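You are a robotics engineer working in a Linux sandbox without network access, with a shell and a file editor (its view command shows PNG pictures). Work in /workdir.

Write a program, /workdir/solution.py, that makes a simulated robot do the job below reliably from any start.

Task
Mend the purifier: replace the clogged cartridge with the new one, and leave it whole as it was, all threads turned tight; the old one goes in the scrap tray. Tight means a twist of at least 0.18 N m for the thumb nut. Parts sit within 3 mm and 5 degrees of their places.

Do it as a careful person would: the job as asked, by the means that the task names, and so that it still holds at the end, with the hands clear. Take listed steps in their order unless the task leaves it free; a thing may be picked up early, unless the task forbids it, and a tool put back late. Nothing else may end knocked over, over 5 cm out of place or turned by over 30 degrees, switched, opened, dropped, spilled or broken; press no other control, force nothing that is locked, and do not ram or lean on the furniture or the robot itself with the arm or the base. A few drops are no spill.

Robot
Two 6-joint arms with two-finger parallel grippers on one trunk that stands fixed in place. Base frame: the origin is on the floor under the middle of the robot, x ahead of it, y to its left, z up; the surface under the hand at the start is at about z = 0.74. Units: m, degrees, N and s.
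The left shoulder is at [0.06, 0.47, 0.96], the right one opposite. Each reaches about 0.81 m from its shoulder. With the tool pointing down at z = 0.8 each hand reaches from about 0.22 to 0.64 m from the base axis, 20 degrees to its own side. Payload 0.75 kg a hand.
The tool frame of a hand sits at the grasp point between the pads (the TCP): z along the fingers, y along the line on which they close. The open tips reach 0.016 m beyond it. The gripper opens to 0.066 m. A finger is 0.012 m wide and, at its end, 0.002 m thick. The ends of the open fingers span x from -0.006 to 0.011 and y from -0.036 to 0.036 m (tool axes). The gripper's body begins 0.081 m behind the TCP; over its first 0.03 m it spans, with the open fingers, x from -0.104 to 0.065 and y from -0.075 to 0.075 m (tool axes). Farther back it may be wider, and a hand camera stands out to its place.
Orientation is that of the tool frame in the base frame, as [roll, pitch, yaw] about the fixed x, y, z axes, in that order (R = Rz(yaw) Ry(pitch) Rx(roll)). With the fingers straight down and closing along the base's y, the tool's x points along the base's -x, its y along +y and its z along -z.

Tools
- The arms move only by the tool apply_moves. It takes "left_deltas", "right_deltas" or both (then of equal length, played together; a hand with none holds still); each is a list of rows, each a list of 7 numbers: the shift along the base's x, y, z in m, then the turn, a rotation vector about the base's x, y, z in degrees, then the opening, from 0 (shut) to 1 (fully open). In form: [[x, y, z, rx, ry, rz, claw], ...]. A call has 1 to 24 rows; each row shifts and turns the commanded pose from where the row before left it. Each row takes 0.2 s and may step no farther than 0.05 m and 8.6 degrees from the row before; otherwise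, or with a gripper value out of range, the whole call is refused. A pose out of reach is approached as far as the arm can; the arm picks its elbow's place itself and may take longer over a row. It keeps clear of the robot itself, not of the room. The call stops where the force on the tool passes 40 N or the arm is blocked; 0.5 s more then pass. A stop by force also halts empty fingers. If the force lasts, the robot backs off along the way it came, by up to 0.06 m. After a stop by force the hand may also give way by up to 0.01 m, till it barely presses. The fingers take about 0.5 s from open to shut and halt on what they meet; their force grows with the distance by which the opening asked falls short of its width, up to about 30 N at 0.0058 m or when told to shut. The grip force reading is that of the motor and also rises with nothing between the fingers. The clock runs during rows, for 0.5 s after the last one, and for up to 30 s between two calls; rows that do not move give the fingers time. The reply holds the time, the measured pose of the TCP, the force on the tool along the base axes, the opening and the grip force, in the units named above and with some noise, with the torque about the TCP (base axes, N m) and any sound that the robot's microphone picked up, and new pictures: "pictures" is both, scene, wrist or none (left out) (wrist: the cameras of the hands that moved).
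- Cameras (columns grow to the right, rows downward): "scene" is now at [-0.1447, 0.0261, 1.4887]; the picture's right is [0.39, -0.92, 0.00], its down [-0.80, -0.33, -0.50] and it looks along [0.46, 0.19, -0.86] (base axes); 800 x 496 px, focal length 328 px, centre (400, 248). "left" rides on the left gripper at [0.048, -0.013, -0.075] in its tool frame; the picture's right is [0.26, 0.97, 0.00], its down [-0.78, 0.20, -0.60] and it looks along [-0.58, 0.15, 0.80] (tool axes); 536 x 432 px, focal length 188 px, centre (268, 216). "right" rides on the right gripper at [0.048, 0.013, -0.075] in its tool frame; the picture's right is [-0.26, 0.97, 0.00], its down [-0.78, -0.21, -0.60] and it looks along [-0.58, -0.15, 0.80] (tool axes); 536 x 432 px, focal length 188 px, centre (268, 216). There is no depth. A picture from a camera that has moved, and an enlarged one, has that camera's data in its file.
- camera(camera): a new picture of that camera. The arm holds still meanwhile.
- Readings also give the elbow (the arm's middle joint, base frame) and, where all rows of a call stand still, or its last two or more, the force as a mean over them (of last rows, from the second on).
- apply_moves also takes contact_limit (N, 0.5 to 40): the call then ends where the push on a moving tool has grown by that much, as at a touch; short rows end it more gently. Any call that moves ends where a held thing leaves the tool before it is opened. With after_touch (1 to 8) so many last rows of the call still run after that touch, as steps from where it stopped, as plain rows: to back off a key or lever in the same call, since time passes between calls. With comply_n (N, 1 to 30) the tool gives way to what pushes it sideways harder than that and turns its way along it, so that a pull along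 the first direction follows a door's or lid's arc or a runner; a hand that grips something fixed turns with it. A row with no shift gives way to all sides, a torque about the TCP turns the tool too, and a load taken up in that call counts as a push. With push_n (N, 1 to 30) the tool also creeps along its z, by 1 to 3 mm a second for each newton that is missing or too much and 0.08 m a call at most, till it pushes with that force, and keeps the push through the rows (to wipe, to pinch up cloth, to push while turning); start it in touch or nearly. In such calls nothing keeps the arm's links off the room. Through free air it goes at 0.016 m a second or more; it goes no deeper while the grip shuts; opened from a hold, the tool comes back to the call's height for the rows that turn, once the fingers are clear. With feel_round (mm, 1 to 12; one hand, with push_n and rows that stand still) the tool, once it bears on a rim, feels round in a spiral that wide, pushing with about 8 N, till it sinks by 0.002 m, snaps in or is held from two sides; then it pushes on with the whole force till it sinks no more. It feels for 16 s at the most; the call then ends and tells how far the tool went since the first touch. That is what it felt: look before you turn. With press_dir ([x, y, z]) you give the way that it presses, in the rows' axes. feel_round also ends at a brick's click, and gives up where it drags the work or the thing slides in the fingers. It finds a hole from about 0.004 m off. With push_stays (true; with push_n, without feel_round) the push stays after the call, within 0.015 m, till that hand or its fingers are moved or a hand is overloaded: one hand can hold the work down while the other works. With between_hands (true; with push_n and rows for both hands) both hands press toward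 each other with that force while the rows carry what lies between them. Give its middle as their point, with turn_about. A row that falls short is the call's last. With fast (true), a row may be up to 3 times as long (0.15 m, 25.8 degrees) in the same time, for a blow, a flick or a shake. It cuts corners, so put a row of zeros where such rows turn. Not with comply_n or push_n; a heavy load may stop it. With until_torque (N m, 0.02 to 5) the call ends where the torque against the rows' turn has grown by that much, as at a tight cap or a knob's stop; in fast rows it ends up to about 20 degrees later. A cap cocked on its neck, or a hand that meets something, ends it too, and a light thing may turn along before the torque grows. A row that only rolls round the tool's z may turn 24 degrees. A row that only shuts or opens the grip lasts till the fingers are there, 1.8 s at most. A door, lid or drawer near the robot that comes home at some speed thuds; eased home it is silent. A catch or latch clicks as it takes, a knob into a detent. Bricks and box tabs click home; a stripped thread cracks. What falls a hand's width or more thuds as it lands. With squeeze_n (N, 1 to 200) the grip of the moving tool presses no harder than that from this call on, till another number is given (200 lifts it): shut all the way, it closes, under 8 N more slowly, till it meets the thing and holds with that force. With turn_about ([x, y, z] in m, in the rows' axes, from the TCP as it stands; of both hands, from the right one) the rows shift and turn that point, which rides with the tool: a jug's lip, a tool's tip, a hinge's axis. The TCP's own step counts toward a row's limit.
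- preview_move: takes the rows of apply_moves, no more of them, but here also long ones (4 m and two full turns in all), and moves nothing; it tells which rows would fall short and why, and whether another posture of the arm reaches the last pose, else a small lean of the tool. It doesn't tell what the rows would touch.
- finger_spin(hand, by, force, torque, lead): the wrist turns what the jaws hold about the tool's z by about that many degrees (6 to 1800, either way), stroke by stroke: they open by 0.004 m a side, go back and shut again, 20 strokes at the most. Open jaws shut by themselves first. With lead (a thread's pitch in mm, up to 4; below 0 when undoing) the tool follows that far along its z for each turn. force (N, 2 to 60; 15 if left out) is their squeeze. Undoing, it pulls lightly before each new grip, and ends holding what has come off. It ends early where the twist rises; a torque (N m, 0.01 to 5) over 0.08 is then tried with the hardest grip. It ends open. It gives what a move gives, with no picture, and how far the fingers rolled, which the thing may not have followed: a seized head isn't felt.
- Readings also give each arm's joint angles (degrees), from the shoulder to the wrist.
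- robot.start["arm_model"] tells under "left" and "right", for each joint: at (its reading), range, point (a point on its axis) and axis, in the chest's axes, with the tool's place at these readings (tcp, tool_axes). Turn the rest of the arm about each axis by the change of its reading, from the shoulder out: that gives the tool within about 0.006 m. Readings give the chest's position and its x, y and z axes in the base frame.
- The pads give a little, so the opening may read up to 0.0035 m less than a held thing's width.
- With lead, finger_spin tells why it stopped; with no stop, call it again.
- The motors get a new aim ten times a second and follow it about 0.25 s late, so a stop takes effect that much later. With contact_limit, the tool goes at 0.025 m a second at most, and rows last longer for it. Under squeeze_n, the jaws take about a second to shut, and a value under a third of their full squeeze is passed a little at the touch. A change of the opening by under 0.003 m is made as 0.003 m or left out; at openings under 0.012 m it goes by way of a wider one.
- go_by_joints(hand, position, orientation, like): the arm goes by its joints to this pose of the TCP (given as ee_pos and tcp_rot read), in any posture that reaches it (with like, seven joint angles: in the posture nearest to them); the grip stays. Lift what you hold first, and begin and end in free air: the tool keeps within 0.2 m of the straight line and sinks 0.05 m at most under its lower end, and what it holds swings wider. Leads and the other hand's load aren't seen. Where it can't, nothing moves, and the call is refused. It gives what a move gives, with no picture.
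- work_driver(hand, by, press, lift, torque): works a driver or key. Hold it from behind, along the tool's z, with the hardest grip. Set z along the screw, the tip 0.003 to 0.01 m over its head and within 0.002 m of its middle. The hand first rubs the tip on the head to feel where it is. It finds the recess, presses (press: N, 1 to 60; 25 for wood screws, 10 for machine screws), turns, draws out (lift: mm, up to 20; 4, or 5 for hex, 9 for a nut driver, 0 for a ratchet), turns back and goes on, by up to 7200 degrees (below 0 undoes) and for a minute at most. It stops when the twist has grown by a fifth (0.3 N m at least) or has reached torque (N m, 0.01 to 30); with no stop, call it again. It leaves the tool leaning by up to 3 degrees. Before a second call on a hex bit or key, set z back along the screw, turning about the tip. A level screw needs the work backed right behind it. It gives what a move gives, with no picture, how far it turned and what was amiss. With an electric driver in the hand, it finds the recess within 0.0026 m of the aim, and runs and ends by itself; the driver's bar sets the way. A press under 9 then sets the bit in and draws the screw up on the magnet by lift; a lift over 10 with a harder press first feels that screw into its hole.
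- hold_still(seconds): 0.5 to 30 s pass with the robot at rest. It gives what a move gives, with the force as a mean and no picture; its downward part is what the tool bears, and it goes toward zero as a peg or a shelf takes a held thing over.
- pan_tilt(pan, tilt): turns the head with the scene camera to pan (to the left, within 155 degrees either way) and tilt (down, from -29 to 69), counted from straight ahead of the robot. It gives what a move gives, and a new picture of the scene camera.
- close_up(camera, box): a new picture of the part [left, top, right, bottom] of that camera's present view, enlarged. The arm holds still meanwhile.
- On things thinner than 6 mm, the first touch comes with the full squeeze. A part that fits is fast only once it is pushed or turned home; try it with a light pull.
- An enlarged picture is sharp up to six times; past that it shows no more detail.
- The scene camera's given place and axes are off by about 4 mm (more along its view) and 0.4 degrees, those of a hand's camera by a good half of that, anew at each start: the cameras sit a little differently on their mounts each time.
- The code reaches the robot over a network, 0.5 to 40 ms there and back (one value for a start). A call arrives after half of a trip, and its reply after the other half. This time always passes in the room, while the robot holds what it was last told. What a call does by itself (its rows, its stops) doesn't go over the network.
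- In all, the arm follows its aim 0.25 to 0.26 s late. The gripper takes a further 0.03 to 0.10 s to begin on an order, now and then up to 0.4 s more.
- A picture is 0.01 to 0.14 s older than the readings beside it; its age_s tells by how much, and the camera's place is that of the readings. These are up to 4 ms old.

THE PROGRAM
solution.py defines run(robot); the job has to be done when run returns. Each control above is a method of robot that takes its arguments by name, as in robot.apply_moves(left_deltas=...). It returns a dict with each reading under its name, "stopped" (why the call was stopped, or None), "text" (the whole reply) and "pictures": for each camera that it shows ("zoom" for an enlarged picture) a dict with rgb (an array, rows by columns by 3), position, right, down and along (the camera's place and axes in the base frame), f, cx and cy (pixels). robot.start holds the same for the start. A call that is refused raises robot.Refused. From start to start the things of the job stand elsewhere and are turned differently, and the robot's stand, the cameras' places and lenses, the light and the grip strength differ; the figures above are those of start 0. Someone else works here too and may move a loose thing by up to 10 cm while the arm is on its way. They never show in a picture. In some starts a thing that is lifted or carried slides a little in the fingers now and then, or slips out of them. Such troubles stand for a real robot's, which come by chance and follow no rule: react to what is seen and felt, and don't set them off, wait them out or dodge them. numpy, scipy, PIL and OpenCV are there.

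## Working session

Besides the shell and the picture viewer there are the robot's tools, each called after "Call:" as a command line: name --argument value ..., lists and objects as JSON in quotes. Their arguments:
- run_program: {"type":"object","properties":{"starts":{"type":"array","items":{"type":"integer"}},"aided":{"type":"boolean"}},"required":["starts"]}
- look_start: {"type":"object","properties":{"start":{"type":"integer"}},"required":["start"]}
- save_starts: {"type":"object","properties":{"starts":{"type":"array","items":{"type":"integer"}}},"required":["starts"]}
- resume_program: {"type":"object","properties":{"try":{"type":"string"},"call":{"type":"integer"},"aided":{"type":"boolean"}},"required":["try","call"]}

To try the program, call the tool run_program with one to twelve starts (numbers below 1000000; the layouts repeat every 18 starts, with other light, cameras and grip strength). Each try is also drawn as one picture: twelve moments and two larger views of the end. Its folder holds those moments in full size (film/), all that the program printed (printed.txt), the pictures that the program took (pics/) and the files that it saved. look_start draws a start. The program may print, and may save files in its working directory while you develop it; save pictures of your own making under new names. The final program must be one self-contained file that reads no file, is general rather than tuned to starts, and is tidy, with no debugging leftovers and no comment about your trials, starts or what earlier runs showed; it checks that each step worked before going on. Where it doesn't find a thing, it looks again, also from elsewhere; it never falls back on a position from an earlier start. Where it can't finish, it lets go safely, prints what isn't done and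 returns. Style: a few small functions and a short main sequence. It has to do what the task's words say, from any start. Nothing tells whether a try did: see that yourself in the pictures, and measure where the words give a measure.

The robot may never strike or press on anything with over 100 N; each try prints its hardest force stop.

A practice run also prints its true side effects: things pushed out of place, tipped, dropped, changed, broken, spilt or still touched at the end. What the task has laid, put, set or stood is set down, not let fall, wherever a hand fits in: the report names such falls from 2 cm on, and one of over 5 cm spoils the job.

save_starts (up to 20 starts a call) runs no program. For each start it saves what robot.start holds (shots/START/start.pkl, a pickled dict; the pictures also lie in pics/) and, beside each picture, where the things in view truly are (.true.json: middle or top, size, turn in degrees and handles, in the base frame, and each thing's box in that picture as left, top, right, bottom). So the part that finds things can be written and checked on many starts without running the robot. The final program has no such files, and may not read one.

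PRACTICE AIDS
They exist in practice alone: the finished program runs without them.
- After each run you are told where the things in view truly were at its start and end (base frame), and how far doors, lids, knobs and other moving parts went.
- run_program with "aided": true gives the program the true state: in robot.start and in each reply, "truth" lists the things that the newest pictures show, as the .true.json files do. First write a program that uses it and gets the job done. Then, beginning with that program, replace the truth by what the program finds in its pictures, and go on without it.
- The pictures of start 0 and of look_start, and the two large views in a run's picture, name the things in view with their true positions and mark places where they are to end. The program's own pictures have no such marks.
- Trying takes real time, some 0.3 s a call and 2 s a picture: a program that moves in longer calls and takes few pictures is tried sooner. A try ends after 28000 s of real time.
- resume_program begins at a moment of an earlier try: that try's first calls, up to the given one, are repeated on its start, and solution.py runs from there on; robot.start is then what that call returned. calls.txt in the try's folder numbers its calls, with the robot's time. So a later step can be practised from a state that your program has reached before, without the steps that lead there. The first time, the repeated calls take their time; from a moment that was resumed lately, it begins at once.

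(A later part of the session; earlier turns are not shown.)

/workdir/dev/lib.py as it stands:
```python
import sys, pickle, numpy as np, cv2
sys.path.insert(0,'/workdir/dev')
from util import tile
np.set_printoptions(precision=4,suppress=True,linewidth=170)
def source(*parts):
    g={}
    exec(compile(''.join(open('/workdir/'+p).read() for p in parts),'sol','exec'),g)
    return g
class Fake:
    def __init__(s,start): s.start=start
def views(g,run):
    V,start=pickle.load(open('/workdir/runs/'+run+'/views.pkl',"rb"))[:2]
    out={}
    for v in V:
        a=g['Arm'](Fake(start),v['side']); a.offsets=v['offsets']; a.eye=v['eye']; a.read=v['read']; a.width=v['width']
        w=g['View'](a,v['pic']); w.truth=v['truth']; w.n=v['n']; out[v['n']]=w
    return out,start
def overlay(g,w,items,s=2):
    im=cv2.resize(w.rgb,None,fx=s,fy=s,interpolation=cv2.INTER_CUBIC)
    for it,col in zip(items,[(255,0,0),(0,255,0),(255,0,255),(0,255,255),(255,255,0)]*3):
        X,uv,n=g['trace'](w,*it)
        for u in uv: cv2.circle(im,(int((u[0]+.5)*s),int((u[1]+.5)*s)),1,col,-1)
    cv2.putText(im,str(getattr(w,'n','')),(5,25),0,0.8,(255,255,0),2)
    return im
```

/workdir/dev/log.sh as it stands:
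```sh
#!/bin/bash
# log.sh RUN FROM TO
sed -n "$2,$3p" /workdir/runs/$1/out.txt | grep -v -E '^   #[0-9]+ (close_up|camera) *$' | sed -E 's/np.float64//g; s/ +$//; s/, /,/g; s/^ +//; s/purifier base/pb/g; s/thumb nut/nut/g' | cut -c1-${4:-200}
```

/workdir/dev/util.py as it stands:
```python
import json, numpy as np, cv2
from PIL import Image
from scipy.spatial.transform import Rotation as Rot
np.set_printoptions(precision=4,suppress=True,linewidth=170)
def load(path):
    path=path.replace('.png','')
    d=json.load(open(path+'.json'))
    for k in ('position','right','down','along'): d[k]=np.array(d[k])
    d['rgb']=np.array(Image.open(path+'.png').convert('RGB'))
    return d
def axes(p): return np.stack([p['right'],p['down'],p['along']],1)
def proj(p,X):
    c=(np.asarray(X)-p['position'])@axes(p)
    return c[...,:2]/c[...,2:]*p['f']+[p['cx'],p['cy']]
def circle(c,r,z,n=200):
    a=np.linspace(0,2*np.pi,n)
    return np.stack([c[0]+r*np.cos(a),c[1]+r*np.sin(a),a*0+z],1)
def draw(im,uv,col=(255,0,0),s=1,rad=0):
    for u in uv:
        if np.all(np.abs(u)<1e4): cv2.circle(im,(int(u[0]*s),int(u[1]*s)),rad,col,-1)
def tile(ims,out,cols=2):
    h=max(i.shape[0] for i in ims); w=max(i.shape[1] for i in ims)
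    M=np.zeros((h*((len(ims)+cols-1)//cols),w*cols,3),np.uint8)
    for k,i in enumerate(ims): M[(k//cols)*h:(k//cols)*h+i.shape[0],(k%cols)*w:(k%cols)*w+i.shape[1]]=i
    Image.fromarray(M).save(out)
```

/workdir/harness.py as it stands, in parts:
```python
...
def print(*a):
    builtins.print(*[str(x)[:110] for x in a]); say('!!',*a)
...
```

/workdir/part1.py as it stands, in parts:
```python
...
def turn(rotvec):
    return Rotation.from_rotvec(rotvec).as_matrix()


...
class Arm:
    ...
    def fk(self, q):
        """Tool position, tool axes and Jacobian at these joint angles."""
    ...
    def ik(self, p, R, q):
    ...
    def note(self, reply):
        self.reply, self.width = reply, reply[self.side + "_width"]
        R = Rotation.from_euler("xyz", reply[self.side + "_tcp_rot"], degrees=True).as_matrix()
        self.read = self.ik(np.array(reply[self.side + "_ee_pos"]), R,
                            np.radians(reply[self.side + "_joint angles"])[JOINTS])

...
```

```bash
cd /workdir && dev/log.sh 010_start7 455 721 | awk '/> thread  centring/{f=1} /> pick  left carbon/{f=0} /> thread  housing/{f=1} /> pick  left nut/{f=0} f' | cut -c1-170; python3 - <<'E'
import pickle
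V,start,tape,F=pickle.load(open('/workdir/runs/010_start7/views.pkl','rb'))
for n in (268,360,366,449):
    r=tape[n][2]; print(n, r['text'][:700].replace('\n',' | ')); print({k:v for k,v in r.items() if not k.startswith(('right','chest','truth','text','pict','head'))})
for n in list(range(62,67))+list(range(401,413)):
    r=tape[n][2]; print(n, r.get('left_joint angles'), r.get('left_tcp_rot'), r.get('left_ee_pos'))
E
grep -l finger_spin runs/00*/calls.txt
```

```text
> thread  housing with its lid
> over_rod
#349 t=426.9 l p=[299.0,183.7,269.8] F=[0.0,-0.3,-3.7] Mz=0.02 j4=96.3 j7=-2.4 w=0.0568
#350 t=428.4 l p=[385.2,87.0,267.0] F=[-4.8,5.4,-3.4] Mz=-0.01 j4=56.3 j7=-2.1 w=0.0568
> see_held  left
fit@351 q=0.86 moved=[-0.5,-0.4,-0.1] at=[381.2,90.6,163.7] axis=[3.7,-4.8,1000.0]
fit@352 q=0.65 moved=[-0.8,0.4,-1.6] at=[385.3,87.6,-2.0] axis=[2.1,-0.1,1000.0]
#353 t=429.8 l p=[388.7,84.5,255.8] F=[0.9,-1.9,1.3] Mz=-0.03 j4=57.6 j7=-2.1 w=0.0568
fit@354 q=0.67 moved=[-0.5,-0.0,0.0] at=[385.0,87.5,-2.0] axis=[3.4,-1.3,1000.0]
#355 t=433.9 l p=[392.8,81.2,160.3] F=[1.5,-0.9,0.6] Mz=-0.01 j4=69.8 j7=-2.1 w=0.0568
fit@356 q=0.66 moved=[-0.2,-0.4,0.6] at=[385.2,87.0,-1.4] axis=[2.6,-1.4,1000.0]
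#357 t=435.2 l p=[391.1,83.4,154.2] F=[4.8,-4.9,-1.1] Mz=0.02 j4=70.9 j7=-2.3 w=0.0568
< over_rod ([1.7,0.0,52.3],[('pb',[0.384,0.09,0.811],-119.0,0),('new cartridge',[0.388,0.096,0.8],39.0,0),('nut',[0.371,0.327,0.747],142.0,0)])
> lower left
#358 t=436.1 l p=[391.3,83.2,152.5] F=[4.1,-5.3,-0.8] Mz=0.02 j4=71.3 j7=-2.3 w=0.0568
#359 t=437.0 l p=[390.9,83.2,149.4] F=[4.1,-4.3,-0.1] Mz=0.03 j4=72.0 j7=-2.3 w=0.0568
< lower (25.4,[385.5,86.8,20.6],[4.7,-0.7,103.3])
#360 t=455.8 l p=[393.0,77.4,134.3] F=[-10.9,10.4,9.6] Mz=0.01 j4=71.5 j7=-3.4 w=0.0568 {'push_n': 6,'feel_round': 4,'press_dir': [0,0,-1]}   [('the left tool went since 
> lower left
#361 t=456.7 l p=[397.4,74.5,134.7] F=[-10.8,10.6,18.2] Mz=0.09 j4=69.7 j7=-1.8 w=0.0566
< lower (10.8,[389.3,79.4,20.6],[4.7,-0.7,103.3])
#362 t=473.4 l p=[393.3,76.1,132.9] F=[2.9,-0.6,7.7] Mz=-0.01 j4=70.3 j7=-4.1 w=0.0564 {'push_n': 6,'feel_round': 4,'press_dir': [0,0,-1]}   [('the left tool went since t
> lower left
#363 t=474.3 l p=[393.2,76.5,132.9] F=[1.8,-0.8,8.1] Mz=-0.09 j4=71.4 j7=-2.8 w=0.0564
< lower (9.0,[390.5,80.7,20.6],[4.7,-0.7,103.3])
#364 t=491.0 l p=[394.5,77.0,132.7] F=[-10.8,7.5,9.3] Mz=0.12 j4=71.7 j7=0.2 w=0.0561 {'push_n': 6,'feel_round': 4,'press_dir': [0,0,-1]}   [('the left tool went since th
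> lower left
#365 t=491.9 l p=[395.9,75.0,133.1] F=[-12.0,10.6,18.6] Mz=0.09 j4=69.9 j7=-1.9 w=0.0561
< lower (9.2,[390.7,77.7,20.6],[4.7,-0.7,103.3])
#366 t=506.6 l p=[389.5,83.3,131.8] F=[4.4,-6.3,6.9] Mz=-0.06 j4=74.0 j7=-3.9 w=0.0561 {'push_n': 6,'feel_round': 4,'press_dir': [0,0,-1]}   [('the left tool went since t
> lower left
#367 t=507.6 l p=[387.7,83.8,124.4] F=[-1.5,0.9,1.1] Mz=-0.01 j4=74.0 j7=-1.8 w=0.0561
#368 t=508.5 l p=[387.8,83.8,124.4] F=[-2.8,2.9,6.6] Mz=0.03 j4=74.0 j7=-1.8 w=0.0561
#369 t=509.4 l p=[388.9,82.8,123.7] F=[0.0,-3.4,15.8] Mz=0.08 j4=74.5 j7=-1.7 w=0.0561
< lower (-0.2,[387.1,86.8,20.6],[4.7,-0.7,103.3])
#370 t=510.3 l p=[388.3,83.2,124.0] F=[-0.4,1.5,3.7] Mz=0.03 j4=74.4 j7=-1.8 w=0.0561
#371 t=511.2 l p=[387.0,84.2,120.3] F=[-1.3,1.6,0.7] Mz=0.03 j4=74.4 j7=-1.5 w=0.066
#372 t=512.8 l p=[382.9,90.2,158.5] F=[0.1,-1.1,-3.3] Mz=0.01 j4=72.6 j7=-1.4 w=0.066
fit@373 q=0.65 moved=[-1.0,-1.0,2.2] at=[384.6,85.8,0.8] axis=[-4.9,2.7,1000.0]
268 clock: 342.1 | left_ee_pos: [0.3915, 0.0932, 0.8235] | left_tcp_rot: [178.0, -1.5, 127.3] | left_wrist_force: [-2.1, 1.8, -0.5] | left_mean force: [-1.86, 1.99, 4.05] | left_moment: [-0.1, -0.11, -0.04] | left_width: 0.038 | left_grasp_force: 32.8 | left_joint angles: [49.5, 39.4, 0.0, 76.4, -2.2, 65.6, -2.3] | left_elbow: [0.2139, 0.2899, 1.1539] | right_ee_pos: [0.2702, -0.3387, 1.0619] | right_tcp_rot: [178.0, -0.8, -179.3] | right_wrist_force: [0.2, 0.8, -0.5] | right_mean force: [0.48, 0.29, -0.01] | right_moment: [0.05, -0.02, -0.01] | right_width: 0.0566 | right_grasp_force: 0.1 | right_joint angles: [30.3, -21.2, 0.0, 111.2, 2.1, 89.8, 29.6] | right_elbow: [0.014, -0.497, 1.2609] | left joints allow a turn about the tool
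{'stopped': 'stopped in row 3 (left hand): it sank and bears again, or is held from two sides; the commanded pose is now the measured one', 'clock': 342.1, 'left_ee_pos': [0.3915, 0.0932, 0.8235], 'left_tcp_rot': [178.0, -1.5, 127.3], 'left_wrist_force': [-2.1, 1.8, -0.5], 'left_mean force': [-1.86, 1.99, 4.05], 'left_moment': [-0.1, -0.11, -0.04], 'left_width': 0.038, 'left_grasp_force': 32.8, 'left_joint angles': [49.5, 39.4, 0.0, 76.4, -2.2, 65.6, -2.3], 'left_elbow': [0.2139, 0.2899, 1.1539], "left joints allow a turn about the tool's z of": [170.0, -170.0], 'the left tool went since the first touch': [-0.0001, 0.0002, -0.0439], 'stopped in row 3 (left hand)': 'it sank and bears again, or is held from two sides; the commanded pose is now the measured one'}
360 clock: 455.8 | left_ee_pos: [0.396, 0.0868, 0.8729] | left_tcp_rot: [178.1, -0.7, 126.5] | left_wrist_force: [-10.9, 10.4, 9.6] | left_mean force: [0.33, -0.04, 6.49] | left_moment: [0.0, 0.2, 0.01] | left_width: 0.0568 | left_grasp_force: 32.9 | left_joint angles: [49.5, 36.6, 0.0, 71.5, -2.1, 72.6, -3.4] | left_elbow: [0.207, 0.298, 1.1649] | right_ee_pos: [0.2704, -0.3387, 1.0614] | right_tcp_rot: [178.0, -0.7, -179.3] | right_wrist_force: [0.0, 0.4, -0.2] | right_mean force: [-0.04, 0.0, -0.05] | right_moment: [0.0, -0.01, -0.03] | right_width: 0.0566 | right_grasp_force: 0.1 | right_joint angles: [30.3, -21.3, 0.0, 111.3, 2.1, 89.6, 29.6] | right_elbow: [0.014, -0.497, 1.2609] | left joints allow a turn about the tool's z o
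{'stopped': None, 'clock': 455.8, 'left_ee_pos': [0.396, 0.0868, 0.8729], 'left_tcp_rot': [178.1, -0.7, 126.5], 'left_wrist_force': [-10.9, 10.4, 9.6], 'left_mean force': [0.33, -0.04, 6.49], 'left_moment': [0.0, 0.2, 0.01], 'left_width': 0.0568, 'left_grasp_force': 32.9, 'left_joint angles': [49.5, 36.6, 0.0, 71.5, -2.1, 72.6, -3.4], 'left_elbow': [0.207, 0.298, 1.1649], "left joints allow a turn about the tool's z of": [170.0, -170.0], 'the left tool went since the first touch': [0.001, -0.0041, 0.0004]}
366 clock: 506.6 | left_ee_pos: [0.3925, 0.0926, 0.8706] | left_tcp_rot: [177.1, -1.0, 125.4] | left_wrist_force: [4.4, -6.3, 6.9] | left_mean force: [-2.42, -1.64, 7.21] | left_moment: [0.0, -0.2, -0.06] | left_width: 0.0561 | left_grasp_force: 30.9 | left_joint angles: [49.8, 35.5, 0.0, 74.0, -3.2, 71.4, -3.9] | left_elbow: [0.204, 0.3, 1.1702] | right_ee_pos: [0.2704, -0.3387, 1.0614] | right_tcp_rot: [178.0, -0.7, -179.3] | right_wrist_force: [-0.5, 0.7, 0.0] | right_mean force: [0.06, 0.06, 0.02] | right_moment: [0.02, -0.03, 0.01] | right_width: 0.0566 | right_grasp_force: 0.0 | right_joint angles: [30.3, -21.3, 0.0, 111.3, 2.1, 89.6, 29.6] | right_elbow: [0.014, -0.497, 1.2609] | left joints allow a turn about the tool's z of
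{'stopped': None, 'clock': 506.6, 'left_ee_pos': [0.3925, 0.0926, 0.8706], 'left_tcp_rot': [177.1, -1.0, 125.4], 'left_wrist_force': [4.4, -6.3, 6.9], 'left_mean force': [-2.42, -1.64, 7.21], 'left_moment': [0.0, -0.2, -0.06], 'left_width': 0.0561, 'left_grasp_force': 30.9, 'left_joint angles': [49.8, 35.5, 0.0, 74.0, -3.2, 71.4, -3.9], 'left_elbow': [0.204, 0.3, 1.1702], "left joints allow a turn about the tool's z of": [170.0, -170.0], 'the left tool went since the first touch': [-0.0062, 0.0082, -0.0015]}
449 clock: 615.2 | left_ee_pos: [0.3626, 0.1025, 0.8963] | left_tcp_rot: [-179.7, 2.3, -102.5] | left_wrist_force: [-0.6, 1.1, 1.6] | left_moment: [0.06, 0.12, -0.24] | left_width: 0.0262 | left_grasp_force: 32.8 | left_joint angles: [51.4, 28.8, 0.0, 80.3, -2.0, 72.1, 129.5] | left_elbow: [0.1829, 0.3161, 1.194] | right_ee_pos: [0.2704, -0.3387, 1.0614] | right_tcp_rot: [178.0, -0.7, -179.3] | right_wrist_force: [0.0, 0.8, -0.9] | right_moment: [0.0, -0.01, -0.03] | right_width: 0.0566 | right_grasp_force: 0.0 | right_joint angles: [30.3, -21.3, 0.0, 111.3, 2.1, 89.6, 29.6] | right_elbow: [0.014, -0.497, 1.2609] | left joints allow a turn about the tool's z of: [300.0, -40.0] | chest position: [-0.0002, -0.0002, 0.9602] | chest axe
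{'stopped': 'stopped in row 3 (left hand): the torque grew by the amount asked; the commanded pose is now the measured one', 'clock': 615.2, 'left_ee_pos': [0.3626, 0.1025, 0.8963], 'left_tcp_rot': [-179.7, 2.3, -102.5], 'left_wrist_force': [-0.6, 1.1, 1.6], 'left_moment': [0.06, 0.12, -0.24], 'left_width': 0.0262, 'left_grasp_force': 32.8, 'left_joint angles': [51.4, 28.8, 0.0, 80.3, -2.0, 72.1, 129.5], 'left_elbow': [0.1829, 0.3161, 1.194], "left joints allow a turn about the tool's z of": [300.0, -40.0], 'stopped in row 3 (left hand)': 'the torque grew by the amount asked; the commanded pose is now the measured one'}
62 [49.4, 36.8, 0.0, 66.4, -2.5, 77.8, -162.2] [-177.4, 0.3, -32.1] [0.4022, 0.0839, 0.8963]
63 [49.4, 36.8, 0.0, 66.4, -2.5, 77.8, -162.1] [-177.4, 0.2, -32.0] [0.4023, 0.0837, 0.8967]
64 [49.3, 36.8, 0.0, 66.1, -2.4, 78.6, 157.6] [-178.3, 2.2, -72.1] [0.4024, 0.0851, 0.8987]
65 [49.3, 36.7, 0.0, 66.0, -2.4, 77.9, 158.0] [-178.0, 1.5, -71.7] [0.404, 0.0834, 0.8987]
66 [49.4, 36.7, 0.0, 65.3, -2.6, 78.2, -159.4] [-177.6, -0.7, -29.3] [0.4051, 0.0809, 0.9033]
401 [49.9, 32.4, 0.0, 73.3, -2.6, 75.1, 157.9] [-178.0, 1.8, -72.6] [0.3866, 0.0956, 0.9009]
402 [49.8, 32.3, 0.0, 73.3, -2.6, 75.1, 157.9] [-178.0, 1.8, -72.6] [0.3874, 0.0961, 0.9011]
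403 [50.6, 32.5, 0.0, 73.1, -3.7, 76.5, -158.6] [-175.9, 0.7, -30.1] [0.3824, 0.097, 0.9012]
404 [50.3, 32.4, 0.0, 73.2, -3.7, 75.7, -158.8] [-176.1, 0.0, -30.0] [0.3862, 0.0967, 0.9012]
405 [49.5, 32.3, 0.0, 73.3, -2.2, 75.5, 158.4] [-178.4, 1.8, -71.7] [0.3876, 0.0974, 0.9013]
406 None None None
407 None None None
408 [50.1, 31.5, 0.0, 74.8, -2.6, 74.6, 158.0] [-178.1, 1.9, -72.8] [0.3822, 0.0979, 0.9007]
409 [50.2, 31.5, 0.0, 74.8, -2.5, 74.7, 157.7] [-178.1, 1.9, -73.1] [0.3815, 0.0978, 0.9008]
410 [51.0, 31.7, 0.0, 74.4, -3.6, 75.9, -158.8] [-176.0, 0.7, -30.6] [0.3774, 0.0973, 0.9016]
411 [50.5, 31.7, 0.0, 74.4, -3.6, 75.8, -159.1] [-176.1, 0.6, -30.5] [0.3808, 0.0994, 0.9019]
412 [50.2, 31.5, 0.0, 74.7, -2.7, 74.9, 158.9] [-178.0, 2.0, -71.9] [0.3814, 0.0977, 0.901]
runs/007_start7/calls.txt
```

```bash
cd /workdir/dev && cat > t4.py <<'E'
from lib import *
g=source('part1.py','part2.py'); Rot=g['Rotation']; turn=g['turn']
V,start,tape,F=pickle.load(open(f'/workdir/runs/{sys.argv[1]}/views.pkl','rb')); side=sys.argv[2]
a=g['Arm'](Fake(start),side)
p,R=a.fk(a.aim)[0],g['tool_axes'](0)
lo,hi=int(sys.argv[3]),int(sys.argv[4])
for n,(name,kw,r) in enumerate(tape):
    if name!='apply_moves' or side+'_deltas' not in kw: continue
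    for row in kw[side+'_deltas']:
        p=p+row[:3]; R=turn(np.radians(row[3:6]))@R
    a.note(r)
    if r['stopped']: p,R=a.fk(a.read)[:2]
    q=a.ik(p,R,a.read)
    if lo<=n<=hi: print(n,np.degrees(q-a.read).round(2),r[side+'_wrist_force'],r[side+'_moment'],'STOP' if r['stopped'] else '',[k for k in kw if 'delt' not in k])
E
python3 t4.py 010_start7 left 250 282; echo; python3 t4.py 010_start7 left 294 303;echo;  python3 t4.py 010_start7 left 357 380; echo; python3 t4.py 010_start7 left 446 456; cat /workdir/runs/007_start7/calls.txt | grep -n -i spin | head; ls /workdir/runs/007_start7
```

```text
251 [ 0.22 -1.06 -0.04 -0.33  0.64  0.38] [1.4, -1.5, 1.3] [0.15, 0.05, 0.02]  []
253 [ 0.36 -1.26  0.15 -0.37  0.42  0.6 ] [1.0, -1.4, 1.9] [0.09, 0.04, -0.02]  []
255 [ 0.44 -0.96 -0.01 -0.41  0.64  0.61] [0.9, -0.9, 1.7] [0.1, 0.01, 0.0]  []
256 [ 0.29 -1.28  0.27 -0.41  0.3   0.47] [-0.9, 1.4, -0.1] [-0.03, 0.01, -0.01]  []
257 [ 0.18 -2.59  0.52 -0.42 -0.08  0.29] [1.7, -2.5, -0.8] [-0.02, -0.03, 0.0]  []
258 [ 0.2  -2.24  0.45 -0.42  0.08  0.28] [3.8, -3.3, -0.4] [0.13, 0.07, -0.01]  []
259 [ 0.19 -0.97 -0.06 -0.41  0.73  0.32] [0.4, -0.3, 1.7] [0.1, 0.06, -0.02]  []
260 [ 0.24 -1.02  0.06 -0.41  0.65  0.35] [0.7, -0.9, 2.2] [0.11, 0.07, -0.02]  []
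261 [ 0.24 -0.98  0.11 -0.4   0.57  0.32] [0.8, 0.0, 2.1] [0.13, 0.06, -0.01]  []
262 [ 0.26 -1.03  0.05 -0.38  0.67  0.32] [0.5, -0.3, 1.7] [0.1, 0.08, 0.0]  []
263 [ 0.28 -1.01  0.14 -0.47  0.56  0.33] [0.2, -0.2, 2.3] [0.13, 0.03, -0.01]  []
264 [ 0.28 -1.14  0.24 -0.37  0.4   0.35] [0.2, 0.1, 1.3] [0.05, 0.08, -0.01]  []
265 [ 0.26 -1.13  0.37 -0.16  0.27  0.32] [0.8, -0.5, 1.3] [0.08, 0.08, -0.02]  []
266 [ 0.22 -1.19  0.47 -0.16  0.22  0.36] [0.1, 0.1, 1.7] [0.16, 0.08, -0.02]  []
267 [ 0.22 -1.35  0.75 -0.16 -0.24  0.36] [1.0, -0.4, 1.9] [0.12, 0.1, 0.01]  []
268 [0. 0. 0. 0. 0. 0.] [-2.1, 1.8, -0.5] [-0.1, -0.11, -0.04] STOP ['push_n', 'feel_round', 'press_dir']
269 [ 0.01  0.66  0.11 -0.01  0.08 -0.24] [1.1, -1.0, 11.3] [0.23, 0.13, 0.02]  []
270 [-0.01  1.01 -1.02 -0.01  0.82 -0.25] [-4.5, 6.0, 1.4] [-0.12, -0.13, 0.03]  []
271 [ 0.01  0.56 -0.49 -0.1   0.33 -0.17] [-3.3, 4.2, 1.4] [-0.07, -0.08, -0.01]  []
272 [ 0.1  -1.55  0.12 -0.04  0.1   0.01] [0.1, 0.3, -2.4] [-0.15, -0.06, 0.02]  []
274 [ 0.09 -1.45  0.06 -0.04  0.16 -0.  ] [0.9, -1.6, -2.5] [-0.03, 0.0, 0.03]  []
275 [ 0.08 -1.41 -0.03  0.04  0.31  0.01] [-0.5, -0.3, -1.7] [-0.1, -0.09, 0.0]  []
276 [-1.1  -0.18  1.35  0.7  -1.24 -1.02] [3.5, -2.3, 0.3] [0.06, 0.08, 0.03]  []
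277 [-0.98  1.34  0.83  0.71 -1.28 -1.45] [0.5, -0.8, 2.4] [0.08, 0.07, 0.0]  []
279 [-0.95  1.79  0.3   1.08 -0.94 -1.93] [-0.2, -1.3, 1.8] [0.0, 0.09, 0.0]  []
281 [-0.73  1.91  0.35  0.78 -1.19 -1.53] [0.1, -0.8, 1.6] [0.06, 0.08, -0.02]  []
282 [-0.52  1.83  0.38  0.38 -1.14 -1.13] [1.5, -1.9, 1.8] [0.02, 0.07, 0.02]  []

294 [ 0.04  0.43  0.65 -0.09 -0.17 -0.13] [0.5, -1.1, 1.5] [0.1, 0.09, 0.02]  []
295 [ 0.01  0.54  0.9   0.11 -0.4  -0.07] [-0.3, -0.1, 7.3] [0.13, 0.14, -0.01]  []
296 [0. 0. 0. 0. 0. 0.] [-0.1, 1.1, 1.1] [-0.15, -0.08, -0.01] STOP ['push_n', 'feel_round', 'press_dir']
297 [-0.02  1.3  -0.74  0.15 -0.24 -0.14] [-6.5, 8.6, 8.9] [0.01, 0.11, 0.0]  []
298 [-0.05  0.7  -0.46  0.17  0.12 -0.24] [-5.1, 5.1, 2.1] [-0.07, -0.06, 0.01]  []
299 [-0.05  0.42 -0.19  0.18 -0.17 -0.22] [-3.5, 4.0, -0.3] [-0.04, -0.07, -0.01]  []
300 [-0.02 -1.46 -0.04 -0.01 -0.08  0.12] [0.4, -0.7, -3.6] [-0.13, -0.07, -0.02]  []
302 [-0.03 -1.32  0.03  0.08 -0.09  0.09] [1.4, -2.0, -1.4] [0.0, 0.01, 0.01]  []
303 [-0.   -1.24 -0.37  0.05  0.2   0.12] [0.4, -0.5, -3.2] [-0.08, -0.05, 0.01]  []

357 [ 0.2  -1.24  0.67  0.02 -0.2   0.09] [4.8, -4.9, -1.1] [0.09, 0.08, 0.02]  []
358 [ 0.3  -1.27  1.21  0.03 -0.68  0.26] [4.1, -5.3, -0.8] [0.09, 0.1, 0.02]  []
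359 [ 0.27 -0.74  0.73  0.03 -0.27  0.28] [4.1, -4.3, -0.1] [0.07, 0.07, 0.03]  []
360 [ 0.21 -2.73  1.25 -0.47  1.4   1.41] [-10.9, 10.4, 9.6] [0.0, 0.2, 0.01]  ['push_n', 'feel_round', 'press_dir']
361 [ 0.47 -2.19  2.03 -0.42  1.1   1.31] [-10.8, 10.6, 18.2] [0.0, 0.2, 0.09]  []
362 [-0.03 -2.1   1.51  0.31  0.69  3.72] [2.9, -0.6, 7.7] [0.22, 0.03, -0.01]  ['push_n', 'feel_round', 'press_dir']
363 [-0.39 -2.26  1.78  0.73  0.54  4.35] [1.8, -0.8, 8.1] [0.46, -0.1, -0.09]  []
364 [ 0.16 -1.96  1.18 -0.36  1.38  1.3 ] [-10.8, 7.5, 9.3] [0.01, -0.07, 0.12]  ['push_n', 'feel_round', 'press_dir']
365 [ 0.43 -0.92  1.07 -0.55  1.16  1.3 ] [-12.0, 10.6, 18.6] [-0.03, 0.36, 0.09]  []
366 [ 0.26  1.17 -2.95  0.05  3.11  3.27] [4.4, -6.3, 6.9] [0.0, -0.2, -0.06]  ['push_n', 'feel_round', 'press_dir']
367 [-0.03  1.79 -3.99  0.11  3.08  2.84] [-1.5, 0.9, 1.1] [-0.06, -0.06, -0.01]  []
368 [-0.02  2.09 -3.73 -0.11  2.51  2.56] [-2.8, 2.9, 6.6] [0.23, 0.24, 0.03]  []
369 [ 0.01  2.62 -2.96 -0.12  2.91  2.56] [0.0, -3.4, 15.8] [0.28, -0.05, 0.08]  []
370 [ 0.27  2.11 -3.8   0.01  3.4   2.78] [-0.4, 1.5, 3.7] [-0.24, -0.2, 0.03]  []
371 [ 0.23  1.74 -3.87  0.02  3.24  2.53] [-1.3, 1.6, 0.7] [-0.09, -0.1, 0.03]  []
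372 [ 0.3  -0.05 -4.28  0.13  3.09  2.53] [0.1, -1.1, -3.3] [-0.06, -0.01, 0.01]  []
374 [ 0.3   0.1  -4.17  0.13  3.02  2.54] [3.3, -3.3, -0.7] [0.05, 0.06, 0.03]  []
375 [ 0.26  0.17 -4.57  0.11  3.41  2.57] [-0.7, -0.8, -3.4] [-0.08, -0.1, -0.01]  []
376 [ 0.67  0.21 -1.99  0.11  1.97  2.97] [4.4, -2.3, 0.7] [0.07, 0.14, 0.01]  []
377 [ 0.74  1.34 -1.91  0.23  2.16  2.96] [1.3, -0.9, 2.4] [0.09, 0.07, -0.03]  []
379 [ 1.03  0.85 -1.69  0.04  1.99  3.16] [1.3, -0.3, 1.5] [0.07, 0.13, -0.02]  []

446 [ 0.09 -0.46 -0.63  0.6  -1.58  2.42] [-3.2, 4.4, -0.4] [-0.06, -0.1, 0.03]  []
447 [ 0.06 -1.85  0.22  0.49 -1.84  2.57] [3.7, -5.0, 0.1] [0.09, 0.07, 0.04]  []
448 [ 0.16 -1.87  0.2   0.59 -1.77  2.63] [3.2, -5.4, 0.0] [0.07, -0.04, -0.03]  []
449 [0. 0. 0. 0. 0. 0.] [-0.6, 1.1, 1.6] [0.06, 0.12, -0.24] STOP ['until_torque']
450 [ 0.   -0.    0.01 -0.   -0.01 -2.2 ] [-2.0, 2.0, -0.6] [0.02, -0.23, 0.0]  []
451 [ 0.12  0.    0.   -0.29 -0.02 -3.59] [0.6, -0.2, 0.4] [0.13, -0.04, 0.24]  []
452 [ 0.23 -0.01  0.   -0.55  0.01 -3.9 ] [-1.0, 0.2, 0.4] [0.15, 0.01, 0.32]  []
453 [ 0.21  0.02 -0.04 -0.14  0.21 -1.85] [0.2, -0.8, 0.5] [0.07, 0.09, 0.01]  []
454 [ 0.02 -1.18 -0.35 -0.12  0.35 -1.45] [0.6, -0.2, -1.7] [-0.07, -0.08, -0.06]  []
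455 [ 0.54 -2.02  2.63 -1.34 -1.91 -1.78] [3.5, -1.7, 2.4] [-0.09, -0.1, 0.03]  []
16:16 87.9 s finger_spin
18:18 164.5 s finger_spin
20:20 281.8 s finger_spin
22:22 373.5 s finger_spin
calls.txt
film
film.png
out.txt
pics
printed.txt
solution.py
views.pkl
```

```bash
cd /workdir/dev && cat > t5.py <<'E'
from lib import *
from scipy.optimize import least_squares
g=source('part1.py','part2.py'); Rot=g['Rotation']; turn=g['turn']
def load(run,side):
    V,start,tape,F=pickle.load(open(f'/workdir/runs/{run}/views.pkl','rb'))
    a=g['Arm'](Fake(start),side)
    p,R=a.fk(a.aim)[0],g['tool_axes'](0); R0=R; rows=[]
    read0=a.read.copy()
    for n,(name,kw,r) in enumerate(tape):
        if name!='apply_moves' or side+'_deltas' not in kw: continue
        if r['stopped'] or 'push_n' in kw: break
        for row in kw[side+'_deltas']:
            p=p+row[:3]; R=turn(np.radians(row[3:6]))@R
        a.note(r); q=a.ik(p,R,a.read); P,T,J=a.fk(a.read)
        w=np.r_[r[side+'_wrist_force'],r[side+'_moment']]
        # gravity features: torque per joint of unit weight at tcp, wrist, elbow
        wrist=P-0.15*T[:,2]; el=np.array(r[side+'_elbow'])
        gt=J[2]; gw=J.T@np.r_[0,0,1,np.cross(wrist-P,[0,0,1])]; ge=J.T@np.r_[0,0,1,np.cross(el-P,[0,0,1])]*[1,1,0,0,0,0]
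        rows.append(dict(n=n,lag=q-a.read,tau=J.T@w,Ji=np.linalg.inv(J),gt=gt,gw=gw,ge=ge,R=R@R0.T,q=a.read.copy()))
    return rows
if __name__=='__main__':
  for run,side in [('010_start7','left'),('010_start5','left'),('010_start2','right'),('010_start3','left'),('010_start2','left')]:
    rows=load(run,side)
    A={k:np.array([r[k] for r in rows]) for k in rows[0]}
    def res(x):
        d=np.einsum('nij,nj->ni',A['Ji'],np.c_[np.tile(x[:3]/1000,(len(rows),1)),A['R']@np.radians(x[3:6])])
        return np.degrees(A['lag']+d)+x[6:12]*A['tau']-x[12:18]*A['gw']-A['ge']*[0,x[18],0,0,0,0]-np.r_[0,0,0,x[19],0,x[20]]*0
    s=least_squares(lambda x:(res(x)/[.1,.15,.15,.15,.15,.15]).ravel(),np.zeros(21),loss='soft_l1')
    print(run,side,len(rows),'offset',s.x[:6].round(2),'compl',s.x[6:12].round(2),'grav',s.x[12:19].round(2),'rms',res(s.x).std(0).round(2))
    if run=='010_start7':
        r=res(s.x)
        for i in range(0,len(rows),6): print(A['n'][i],r[i].round(2),(s.x[12:18]*A['gw'][i]+A['ge'][i]*[0,s.x[18],0,0,0,0]).round(2),np.degrees(A['q'][i]).round())
E
python3 t5.py
```

```text
010_start7 left 163 offset [ 1.71 -1.02 -5.1  -0.3   0.04 -0.12] compl [ 0.04  0.2   0.3   0.17 -0.03  2.22] grav [ 5891.71     3.23     2.06     1.98     3.05 -3022.47    -4.37] rms [0.13 0.59 0.38 0.16 0.32 0.26]
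1 [-0.65  0.49  0.32  0.19 -0.51 -0.48] [ 0.   -1.02 -0.62 -0.   -0.   -0.  ] [ 31. -20. 110.  -0.  89.  31.]
28 [ 0.01  0.9  -0.2  -0.09 -0.17  0.23] [ 0.   -0.75 -0.61 -0.    0.    0.01] [54. 24. 76. -2. 81. 38.]
38 [-0.12 -0.46  0.2  -0.09 -0.5  -0.4 ] [ 0.   -0.93 -0.63 -0.02 -0.02 -0.04] [ 44.  -0.  91. -11.  82.  43.]
56 [-0.11  0.53 -0.14  0.24  0.02 -0.29] [ 0.   -0.69 -0.6  -0.    0.    0.01] [49. 36. 65. -3. 80. -2.]
64 [ 0.06 -0.81 -0.3   0.04 -0.5   0.43] [ 0.   -0.69 -0.6  -0.    0.   -0.01] [ 49.  37.  66.  -2.  78. 158.]
72 [-0.   -0.69  0.07  0.06 -0.26  0.15] [ 0.   -0.69 -0.6  -0.    0.   -0.01] [ 49.  36.  67.  -2.  78. 158.]
80 [ 0.13  0.05  0.15 -0.   -0.12 -0.2 ] [ 0.   -0.68 -0.6  -0.    0.   -0.01] [  49.   36.   67.   -3.   78. -160.]
90 [-0.12 -1.09 -0.39  0.16  0.28 -0.5 ] [ 0.   -0.69 -0.6  -0.    0.   -0.01] [  50.   36.   67.   -3.   78. -162.]
96 [-0.05  0.06  0.26  0.11 -0.06 -0.41] [ 0.   -0.69 -0.6  -0.    0.   -0.01] [  49.   36.   67.   -3.   78. -160.]
104 [ 0.26 -0.54 -0.29  0.06 -0.9   0.25] [ 0.   -0.69 -0.6  -0.    0.   -0.01] [ 49.  34.  69.  -2.  78. 155.]
112 [ 0.07 -0.85 -0.57 -0.09  0.48 -0.11] [ 0.   -0.7  -0.6  -0.    0.   -0.01] [ 49.  32.  72.  -2.  77. 155.]
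119 [-0.13  0.05  0.03  0.35 -0.56 -0.3 ] [ 0.   -0.34 -0.35 -0.    0.    0.01] [ 26.  24. 122.  -3.  35.  -1.]
126 [ 0.16 -0.21 -0.32 -0.08  0.02  0.33] [ 0.   -0.78 -0.55 -0.    0.    0.01] [ 26.   3. 113.  -3.  63.  -2.]
134 [ 0.03  0.25 -0.12 -0.1   0.2   0.1 ] [ 0.   -0.73 -0.62 -0.    0.    0.01] [49. 31. 58. -2. 92. -2.]
141 [ 0.07 -0.04  0.16 -0.23 -0.48  0.05] [ 0.   -0.59 -0.48 -0.    0.    0.01] [ 50.  17. 112.  -3.  52.  -2.]
148 [-0.06 -0.54 -0.24  0.06  0.21 -0.01] [ 0.   -0.76 -0.56 -0.    0.    0.01] [ 50.   9. 106.  -3.  66.  -3.]
156 [-0.04 -0.93 -0.32  0.22  0.4  -0.05] [ 0.   -0.7  -0.6  -0.    0.    0.01] [50. 33. 71. -3. 78. -2.]
163 [ 0.15  0.22  0.15 -0.23 -0.25  0.18] [ 0.   -0.26 -0.27 -0.    0.    0.01] [ 34.  18. 136.  -3.  28.  27.]
170 [-0.11 -0.22 -0.07  0.09  0.34 -0.21] [ 0.   -0.83 -0.54 -0.    0.    0.  ] [ 34.  -8. 127.  -3.  62.  28.]
178 [ 0.1  -1.24 -0.06  0.12  0.18 -0.06] [ 0.   -0.69 -0.6  -0.    0.    0.01] [49. 33. 71. -2. 77. -2.]
185 [ 0.05 -0.03  0.36 -0.22 -0.36  0.39] [ 0.   -0.34 -0.31 -0.    0.    0.  ] [ 34.  14. 136.  -2.  32.  42.]
192 [ 0.01 -0.02 -0.29 -0.06  0.25  0.2 ] [ 0.   -0.83 -0.54 -0.    0.    0.  ] [ 34.  -8. 127.  -2.  62.  42.]
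200 [ 0.03 -1.25 -0.12  0.01  0.16  0.13] [ 0.   -0.72 -0.61 -0.    0.    0.01] [50. 32. 67. -3. 83. -2.]
237 [ 0.02  0.3   0.36 -0.05  0.07  0.  ] [ 0.   -1.03 -0.62 -0.   -0.   -0.  ] [ 31. -21. 112.  -3.  89.  30.]
245 [ 0.12 -0.22  0.32  0.11  0.09 -0.17] [ 0.   -0.54 -0.49 -0.    0.    0.01] [28. 32. 96. -3. 53. -2.]
255 [ 0.25  0.25  0.27 -0.12  0.16  0.27] [ 0.   -0.72 -0.61 -0.    0.    0.01] [49. 32. 67. -2. 82. -2.]
261 [ 0.03  0.23  0.33 -0.12  0.12 -0.07] [ 0.   -0.7  -0.6  -0.    0.    0.01] [49. 33. 70. -2. 78. -2.]
267 [ 0.02 -0.11  0.88  0.13 -0.65 -0.01] [ 0.   -0.68 -0.59 -0.    0.    0.01] [49. 34. 72. -2. 75. -2.]
010_start5 left 244 offset [-0.21 -0.37 -3.48 -0.18 -0.04  0.1 ] compl [0.15 0.19 0.28 0.14 0.03 2.52] grav [-22542.19      2.89      1.74     10.98      6.51 -13341.74     -4.38] rms [0.19 0.53 0.37 0.19 0.33 0.32]
010_start2 right 88 offset [-0.69 -0.17 -3.79  0.08 -0.03  0.27] compl [0.1  0.17 0.22 0.02 0.   3.03] grav [-10326.24      1.9       2.06     18.13      3.21  -2614.61     -0.92] rms [0.17 0.65 0.34 0.15 0.32 0.28]
010_start3 left 56 offset [-1.    0.34 -3.15 -0.29 -0.1  -0.28] compl [0.35 0.19 0.23 0.2  0.   2.45] grav [ 277754.13       2.37       1.87      -6.85       7.4  -353271.05      -0.97] rms [0.17 0.57 0.29 0.1  0.25 0.3 ]
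010_start2 left 33 offset [-0.54 -0.32 -3.61 -0.23  0.06 -0.11] compl [ 0.17  0.23  0.32  0.25 -0.05 -2.82] grav [325.37   0.58   1.7   13.47   8.07 414.48   0.58] rms [0.16 0.58 0.32 0.18 0.25 0.27]
```

```bash
cd /workdir && for s in 3 2; do echo == $s; dev/log.sh 010_start$s 1 1000 | awk '/> unscrew/{f=1} /> set_down/{if(f)exit} f' | grep -v "^> grip_nut" | sed -E 's/ axis=.*//; s/j4=[0-9.]+ //' | awk '/< grip_nut/{n++} n>=5 || /< grip_nut/' | head -60; done
```

```text
== 3
< grip_nut ([-0.9,-1.0,0.3],[1.4,-0.6,135.1],[('pb',[0.335,0.028,0.811],-55.0,0),('nut',[0.331,0.035,0.879],-55.0,0)])
< grip_nut ([-1.6,0.2,-1.4],[1.5,-0.7,137.0],[('pb',[0.332,0.026,0.811],-54.0,0),('nut',[0.328,0.032,0.881],-97.0,0)])
< grip_nut ([0.5,-1.7,0.6],[1.5,-0.7,137.4],[('pb',[0.332,0.026,0.811],-54.0,0),('nut',[0.328,0.032,0.882],-138.0,0)])
< grip_nut ([-1.0,-0.4,1.6],[1.3,-1.3,138.8],[('pb',[0.33,0.019,0.811],-49.0,0),('nut',[0.325,0.025,0.883],164.0,0)])
< grip_nut ([-0.7,-0.6,-0.5],[1.1,-1.5,139.7],[('pb',[0.328,0.019,0.811],-50.0,0),('nut',[0.323,0.025,0.884],120.0,0)])
#91 t=123.3 l p=[312.4,8.9,161.5] F=[-0.7,-0.6,9.0] Mz=0.04 j7=160.5 w=0.0262
#92 t=124.7 l p=[311.0,10.2,161.9] F=[1.0,-1.1,-15.4] Mz=-0.06 j7=161.3 w=0.0262
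#93 t=125.7 l p=[311.0,9.2,161.8] F=[1.5,-2.6,-2.8] Mz=-0.02 j7=161.5 w=0.0262
#94 t=126.6 l p=[311.2,9.4,161.9] F=[1.6,-3.7,-0.7] Mz=0.01 j7=161.6 w=0.0432
#95 t=129.9 l p=[313.1,9.8,162.1] F=[2.0,-3.9,0.8] Mz=0.01 j7=-159.3 w=0.0432
fit@96 q=0.67 moved=[-1.0,-0.5,-0.3] at=[312.8,11.7,-1.9]
fit@97 q=0.61 moved=[0.9,-1.2,-0.1] at=[313.2,11.2,139.1]
#98 t=131.3 l p=[312.9,12.0,159.7] F=[3.8,-6.0,-0.4] Mz=0.02 j7=-159.4 w=0.0432
#99 t=132.2 l p=[314.4,11.4,162.0] F=[-0.9,-0.1,-2.8] Mz=0.02 j7=-159.0 w=0.0432
#100 t=133.3 l p=[313.6,12.7,161.3] F=[2.9,-5.8,-0.9] Mz=-0.01 j7=-159.2 w=0.0432
#101 t=134.2 l p=[315.0,8.8,165.7] F=[-0.5,1.9,-1.5] Mz=0.0 j7=-159.2 w=0.0432
#102 t=135.2 l p=[315.4,8.1,165.7] F=[2.6,-5.6,-0.5] Mz=0.0 j7=-159.0 w=0.0245
< grip_nut ([2.2,-3.2,3.5],[0.9,-1.2,141.0],[('pb',[0.326,0.019,0.811],-52.0,0),('nut',[0.322,0.025,0.885],81.0,0)])
#103 t=138.7 l p=[295.1,-5.1,170.6] F=[-0.6,-0.5,-0.9] Mz=0.0 j7=141.7 w=0.0  stopped in row 14 (left hand): the held thing left the tool; the commanded pose is now the measured one
#104 t=140.0 l p=[304.0,-1.5,179.8] F=[-2.9,5.7,0.0] Mz=-0.03 j7=144.5 w=0.0
== 2
< grip_nut ([0.4,-0.5,0.4],[0.4,1.0,134.3],[('pb',[0.378,-0.032,0.811],-63.0,0),('nut',[0.374,-0.025,0.88],-63.0,0)])
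< grip_nut ([0.7,0.3,1.8],[0.6,1.5,136.3],[('pb',[0.379,-0.032,0.811],-58.0,0),('nut',[0.375,-0.026,0.881],-103.0,0)])
< grip_nut ([0.5,0.2,-1.3],[1.2,1.9,136.9],[('pb',[0.381,-0.032,0.811],-55.0,0),('nut',[0.377,-0.026,0.882],-149.0,0)])
< grip_nut ([0.5,0.2,1.8],[0.1,1.1,138.8],[('pb',[0.384,-0.033,0.811],-53.0,0),('nut',[0.38,-0.027,0.883],170.0,0)])
< grip_nut ([0.8,2.2,3.3],[0.6,0.7,139.6],[('pb',[0.387,-0.033,0.811],-50.0,0),('nut',[0.382,-0.027,0.884],129.0,0)])
#145 t=186.8 r p=[393.9,-33.1,167.1] F=[-3.5,-6.6,7.0] Mz=-0.04 j7=-159.9 w=0.0262
#146 t=188.2 r p=[391.3,-35.5,166.9] F=[-2.2,-2.1,-16.8] Mz=-0.04 j7=-160.5 w=0.0262
#147 t=189.1 r p=[391.5,-35.5,166.7] F=[-1.4,-1.0,-0.3] Mz=-0.03 j7=-160.5 w=0.0262
#148 t=190.0 r p=[393.4,-33.0,166.6] F=[5.5,5.7,1.0] Mz=0.01 j7=-160.5 w=0.0431
#149 t=193.3 r p=[392.0,-33.7,167.3] F=[1.3,2.6,-0.2] Mz=0.0 j7=159.3 w=0.0431
fit@150 q=0.61 moved=[0.3,-1.9,0.3] at=[392.6,-34.4,1.0]
fit@151 q=0.54 moved=[0.3,1.0,-0.3] at=[392.3,-32.6,141.2]
#152 t=194.6 r p=[392.7,-32.8,164.6] F=[2.0,1.0,0.8] Mz=0.0 j7=159.5 w=0.0431
#153 t=195.5 r p=[392.7,-32.9,163.9] F=[2.6,3.7,8.8] Mz=0.01 j7=159.5 w=0.0264
< grip_nut ([0.5,-0.3,-0.3],[0.3,1.0,140.2],[('pb',[0.386,-0.034,0.811],-50.0,0),('nut',[0.382,-0.028,0.885],108.0,0)])
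#154 t=199.0 r p=[394.3,-34.4,164.6] F=[-1.2,-2.3,3.8] Mz=0.0 j7=-160.1 w=0.0264
#155 t=200.3 r p=[390.6,-37.2,167.6] F=[-6.2,-8.9,-18.9] Mz=-0.01 j7=-160.6 w=0.0262
#156 t=201.3 r p=[392.3,-35.6,167.7] F=[0.8,1.4,6.0] Mz=-0.02 j7=-160.7 w=0.026
#157 t=202.2 r p=[393.1,-34.2,167.7] F=[1.5,2.1,0.5] Mz=-0.02 j7=-160.7 w=0.0429
#158 t=205.5 r p=[393.1,-34.4,165.8] F=[4.9,4.8,0.2] Mz=0.0 j7=159.3 w=0.0429
fit@159 q=0.39 moved=[-2.4,-2.9,-0.8] at=[389.5,-36.5,0.2]
fit@160 q=0.39 moved=[-3.3,-1.9,-1.7] at=[389.0,-34.5,140.5]
#161 t=206.8 r p=[391.3,-33.2,165.8] F=[-4.6,-5.9,0.3] Mz=-0.01 j7=159.5 w=0.0429
#162 t=207.9 r p=[392.2,-31.8,165.4] F=[-4.8,-6.4,-0.8] Mz=-0.01 j7=159.4 w=0.0429
#163 t=209.8 r p=[386.6,-25.1,166.5] F=[-0.3,-0.4,-2.0] Mz=0.01 j7=159.5 w=0.0  stopped in row 1 (right hand): the held thing left the tool; the commanded pose is now the measured one
!! Trying again: the fingers missed the nut
> recover  nut
#164 t=210.5 l p=[280.3,338.9,315.3] F=[-0.6,0.7,0.3] Mz=0.0 j7=32.4 w=0.0658
#165 t=212.2 l p=[279.1,338.2,361.6] F=[-1.6,1.7,-2.7] Mz=-0.04 j7=32.7 w=0.0658
#166 t=213.2 r p=[386.0,-24.2,166.8] F=[1.7,2.3,1.6] Mz=-0.01 j7=159.5 w=0.0433
#167 t=214.9 r p=[384.3,-26.5,209.0] F=[-3.5,-4.2,-2.1] Mz=0.02 j7=159.6 w=0.0433
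> unscrew
#168 t=215.6 r p=[384.4,-26.4,209.2] F=[-3.5,-4.0,-2.5] Mz=-0.05 j7=159.6 w=0.0433
#169 t=220.9 r p=[390.4,-32.1,215.0] F=[-1.1,-1.2,-2.2] Mz=-0.03 j7=12.1 w=0.0433
#170 t=222.1 r p=[391.3,-31.9,215.4] F=[-1.7,-1.2,-2.6] Mz=-0.03 j7=-0.3 w=0.0433
fit@171 q=0.62 moved=[-4.8,-6.5,0.2] at=[387.2,-40.1,1.2]
#172 t=224.4 r p=[385.2,-40.0,174.2] F=[5.6,7.9,0.3] Mz=0.03 j7=-0.5 w=0.0433
#173 t=225.5 r p=[385.7,-40.0,163.2] F=[5.5,7.0,0.1] Mz=0.02 j7=-0.5 w=0.0433
#174 t=227.4 r p=[386.4,-41.6,163.3] F=[5.2,5.9,0.2] Mz=-0.01 j7=159.8 w=0.0433
fit@175 q=0.65 moved=[0.7,1.6,-0.2] at=[386.7,-39.0,1.0]
fit@176 q=0.55 moved=[1.0,1.2,0.3] at=[386.6,-36.6,142.6]
#177 t=228.7 r p=[388.6,-37.6,168.9] F=[-4.0,-6.4,-1.1] Mz=-0.01 j7=159.8 w=0.0433
#178 t=229.6 r p=[387.4,-36.6,167.3] F=[-1.4,-2.5,-0.8] Mz=0.0 j7=159.6 w=0.0433
#179 t=230.6 r p=[386.7,-36.1,166.0] F=[-1.3,-1.2,0.3] Mz=0.02 j7=159.3 w=0.0433
#180 t=231.5 r p=[387.4,-36.2,165.9] F=[-0.4,-2.6,0.8] Mz=-0.03 j7=159.3 w=0.0262
< grip_nut ([0.8,0.4,0.3],[1.0,1.2,141.6],[('pb',[0.381,-0.038,0.811],-46.0,0),('nut',[0.376,-0.032,0.886],-38.0,0)])
#181 t=234.8 r p=[390.7,-38.2,166.5] F=[1.0,-0.8,5.5] Mz=-0.03 j7=-160.1 w=0.026
#182 t=236.1 r p=[389.1,-39.8,167.6] F=[-1.5,-2.5,-16.0] Mz=-0.06 j7=-160.7 w=0.0262
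#183 t=237.0 r p=[390.4,-38.2,166.8] F=[5.1,6.2,1.3] Mz=-0.02 j7=-161.0 w=0.026
#184 t=237.9 r p=[389.9,-38.7,163.6] F=[2.6,4.9,-1.0] Mz=-0.01 j7=-161.0 w=0.0429
#185 t=241.4 r p=[389.4,-38.9,163.3] F=[0.2,0.0,-2.2] Mz=0.0 j7=159.8 w=0.0429
fit@186 q=0.62 moved=[1.8,-1.5,-0.7] at=[387.4,-39.4,0.3]
fit@187 q=0.53 moved=[1.2,1.2,-1.2] at=[387.4,-37.0,142.5]
#188 t=242.7 r p=[387.5,-37.6,164.0] F=[0.8,0.2,-2.0] Mz=-0.02 j7=159.4 w=0.0429
#189 t=244.1 r p=[387.9,-37.5,164.2] F=[5.5,5.6,0.2] Mz=0.03 j7=159.5 w=0.0268
< grip_nut ([0.5,-0.6,-1.3],[1.2,1.2,142.1],[('pb',[0.383,-0.038,0.811],-44.0,0),('nut',[0.377,-0.032,0.887],-78.0,0)])
#190 t=247.4 r p=[388.9,-38.3,166.4] F=[0.3,1.0,0.4] Mz=0.04 j7=-160.2 w=0.0266
#191 t=248.8 r p=[388.3,-38.5,172.5] F=[0.1,1.4,-2.7] Mz=0.02 j7=-160.8 w=0.0266
```

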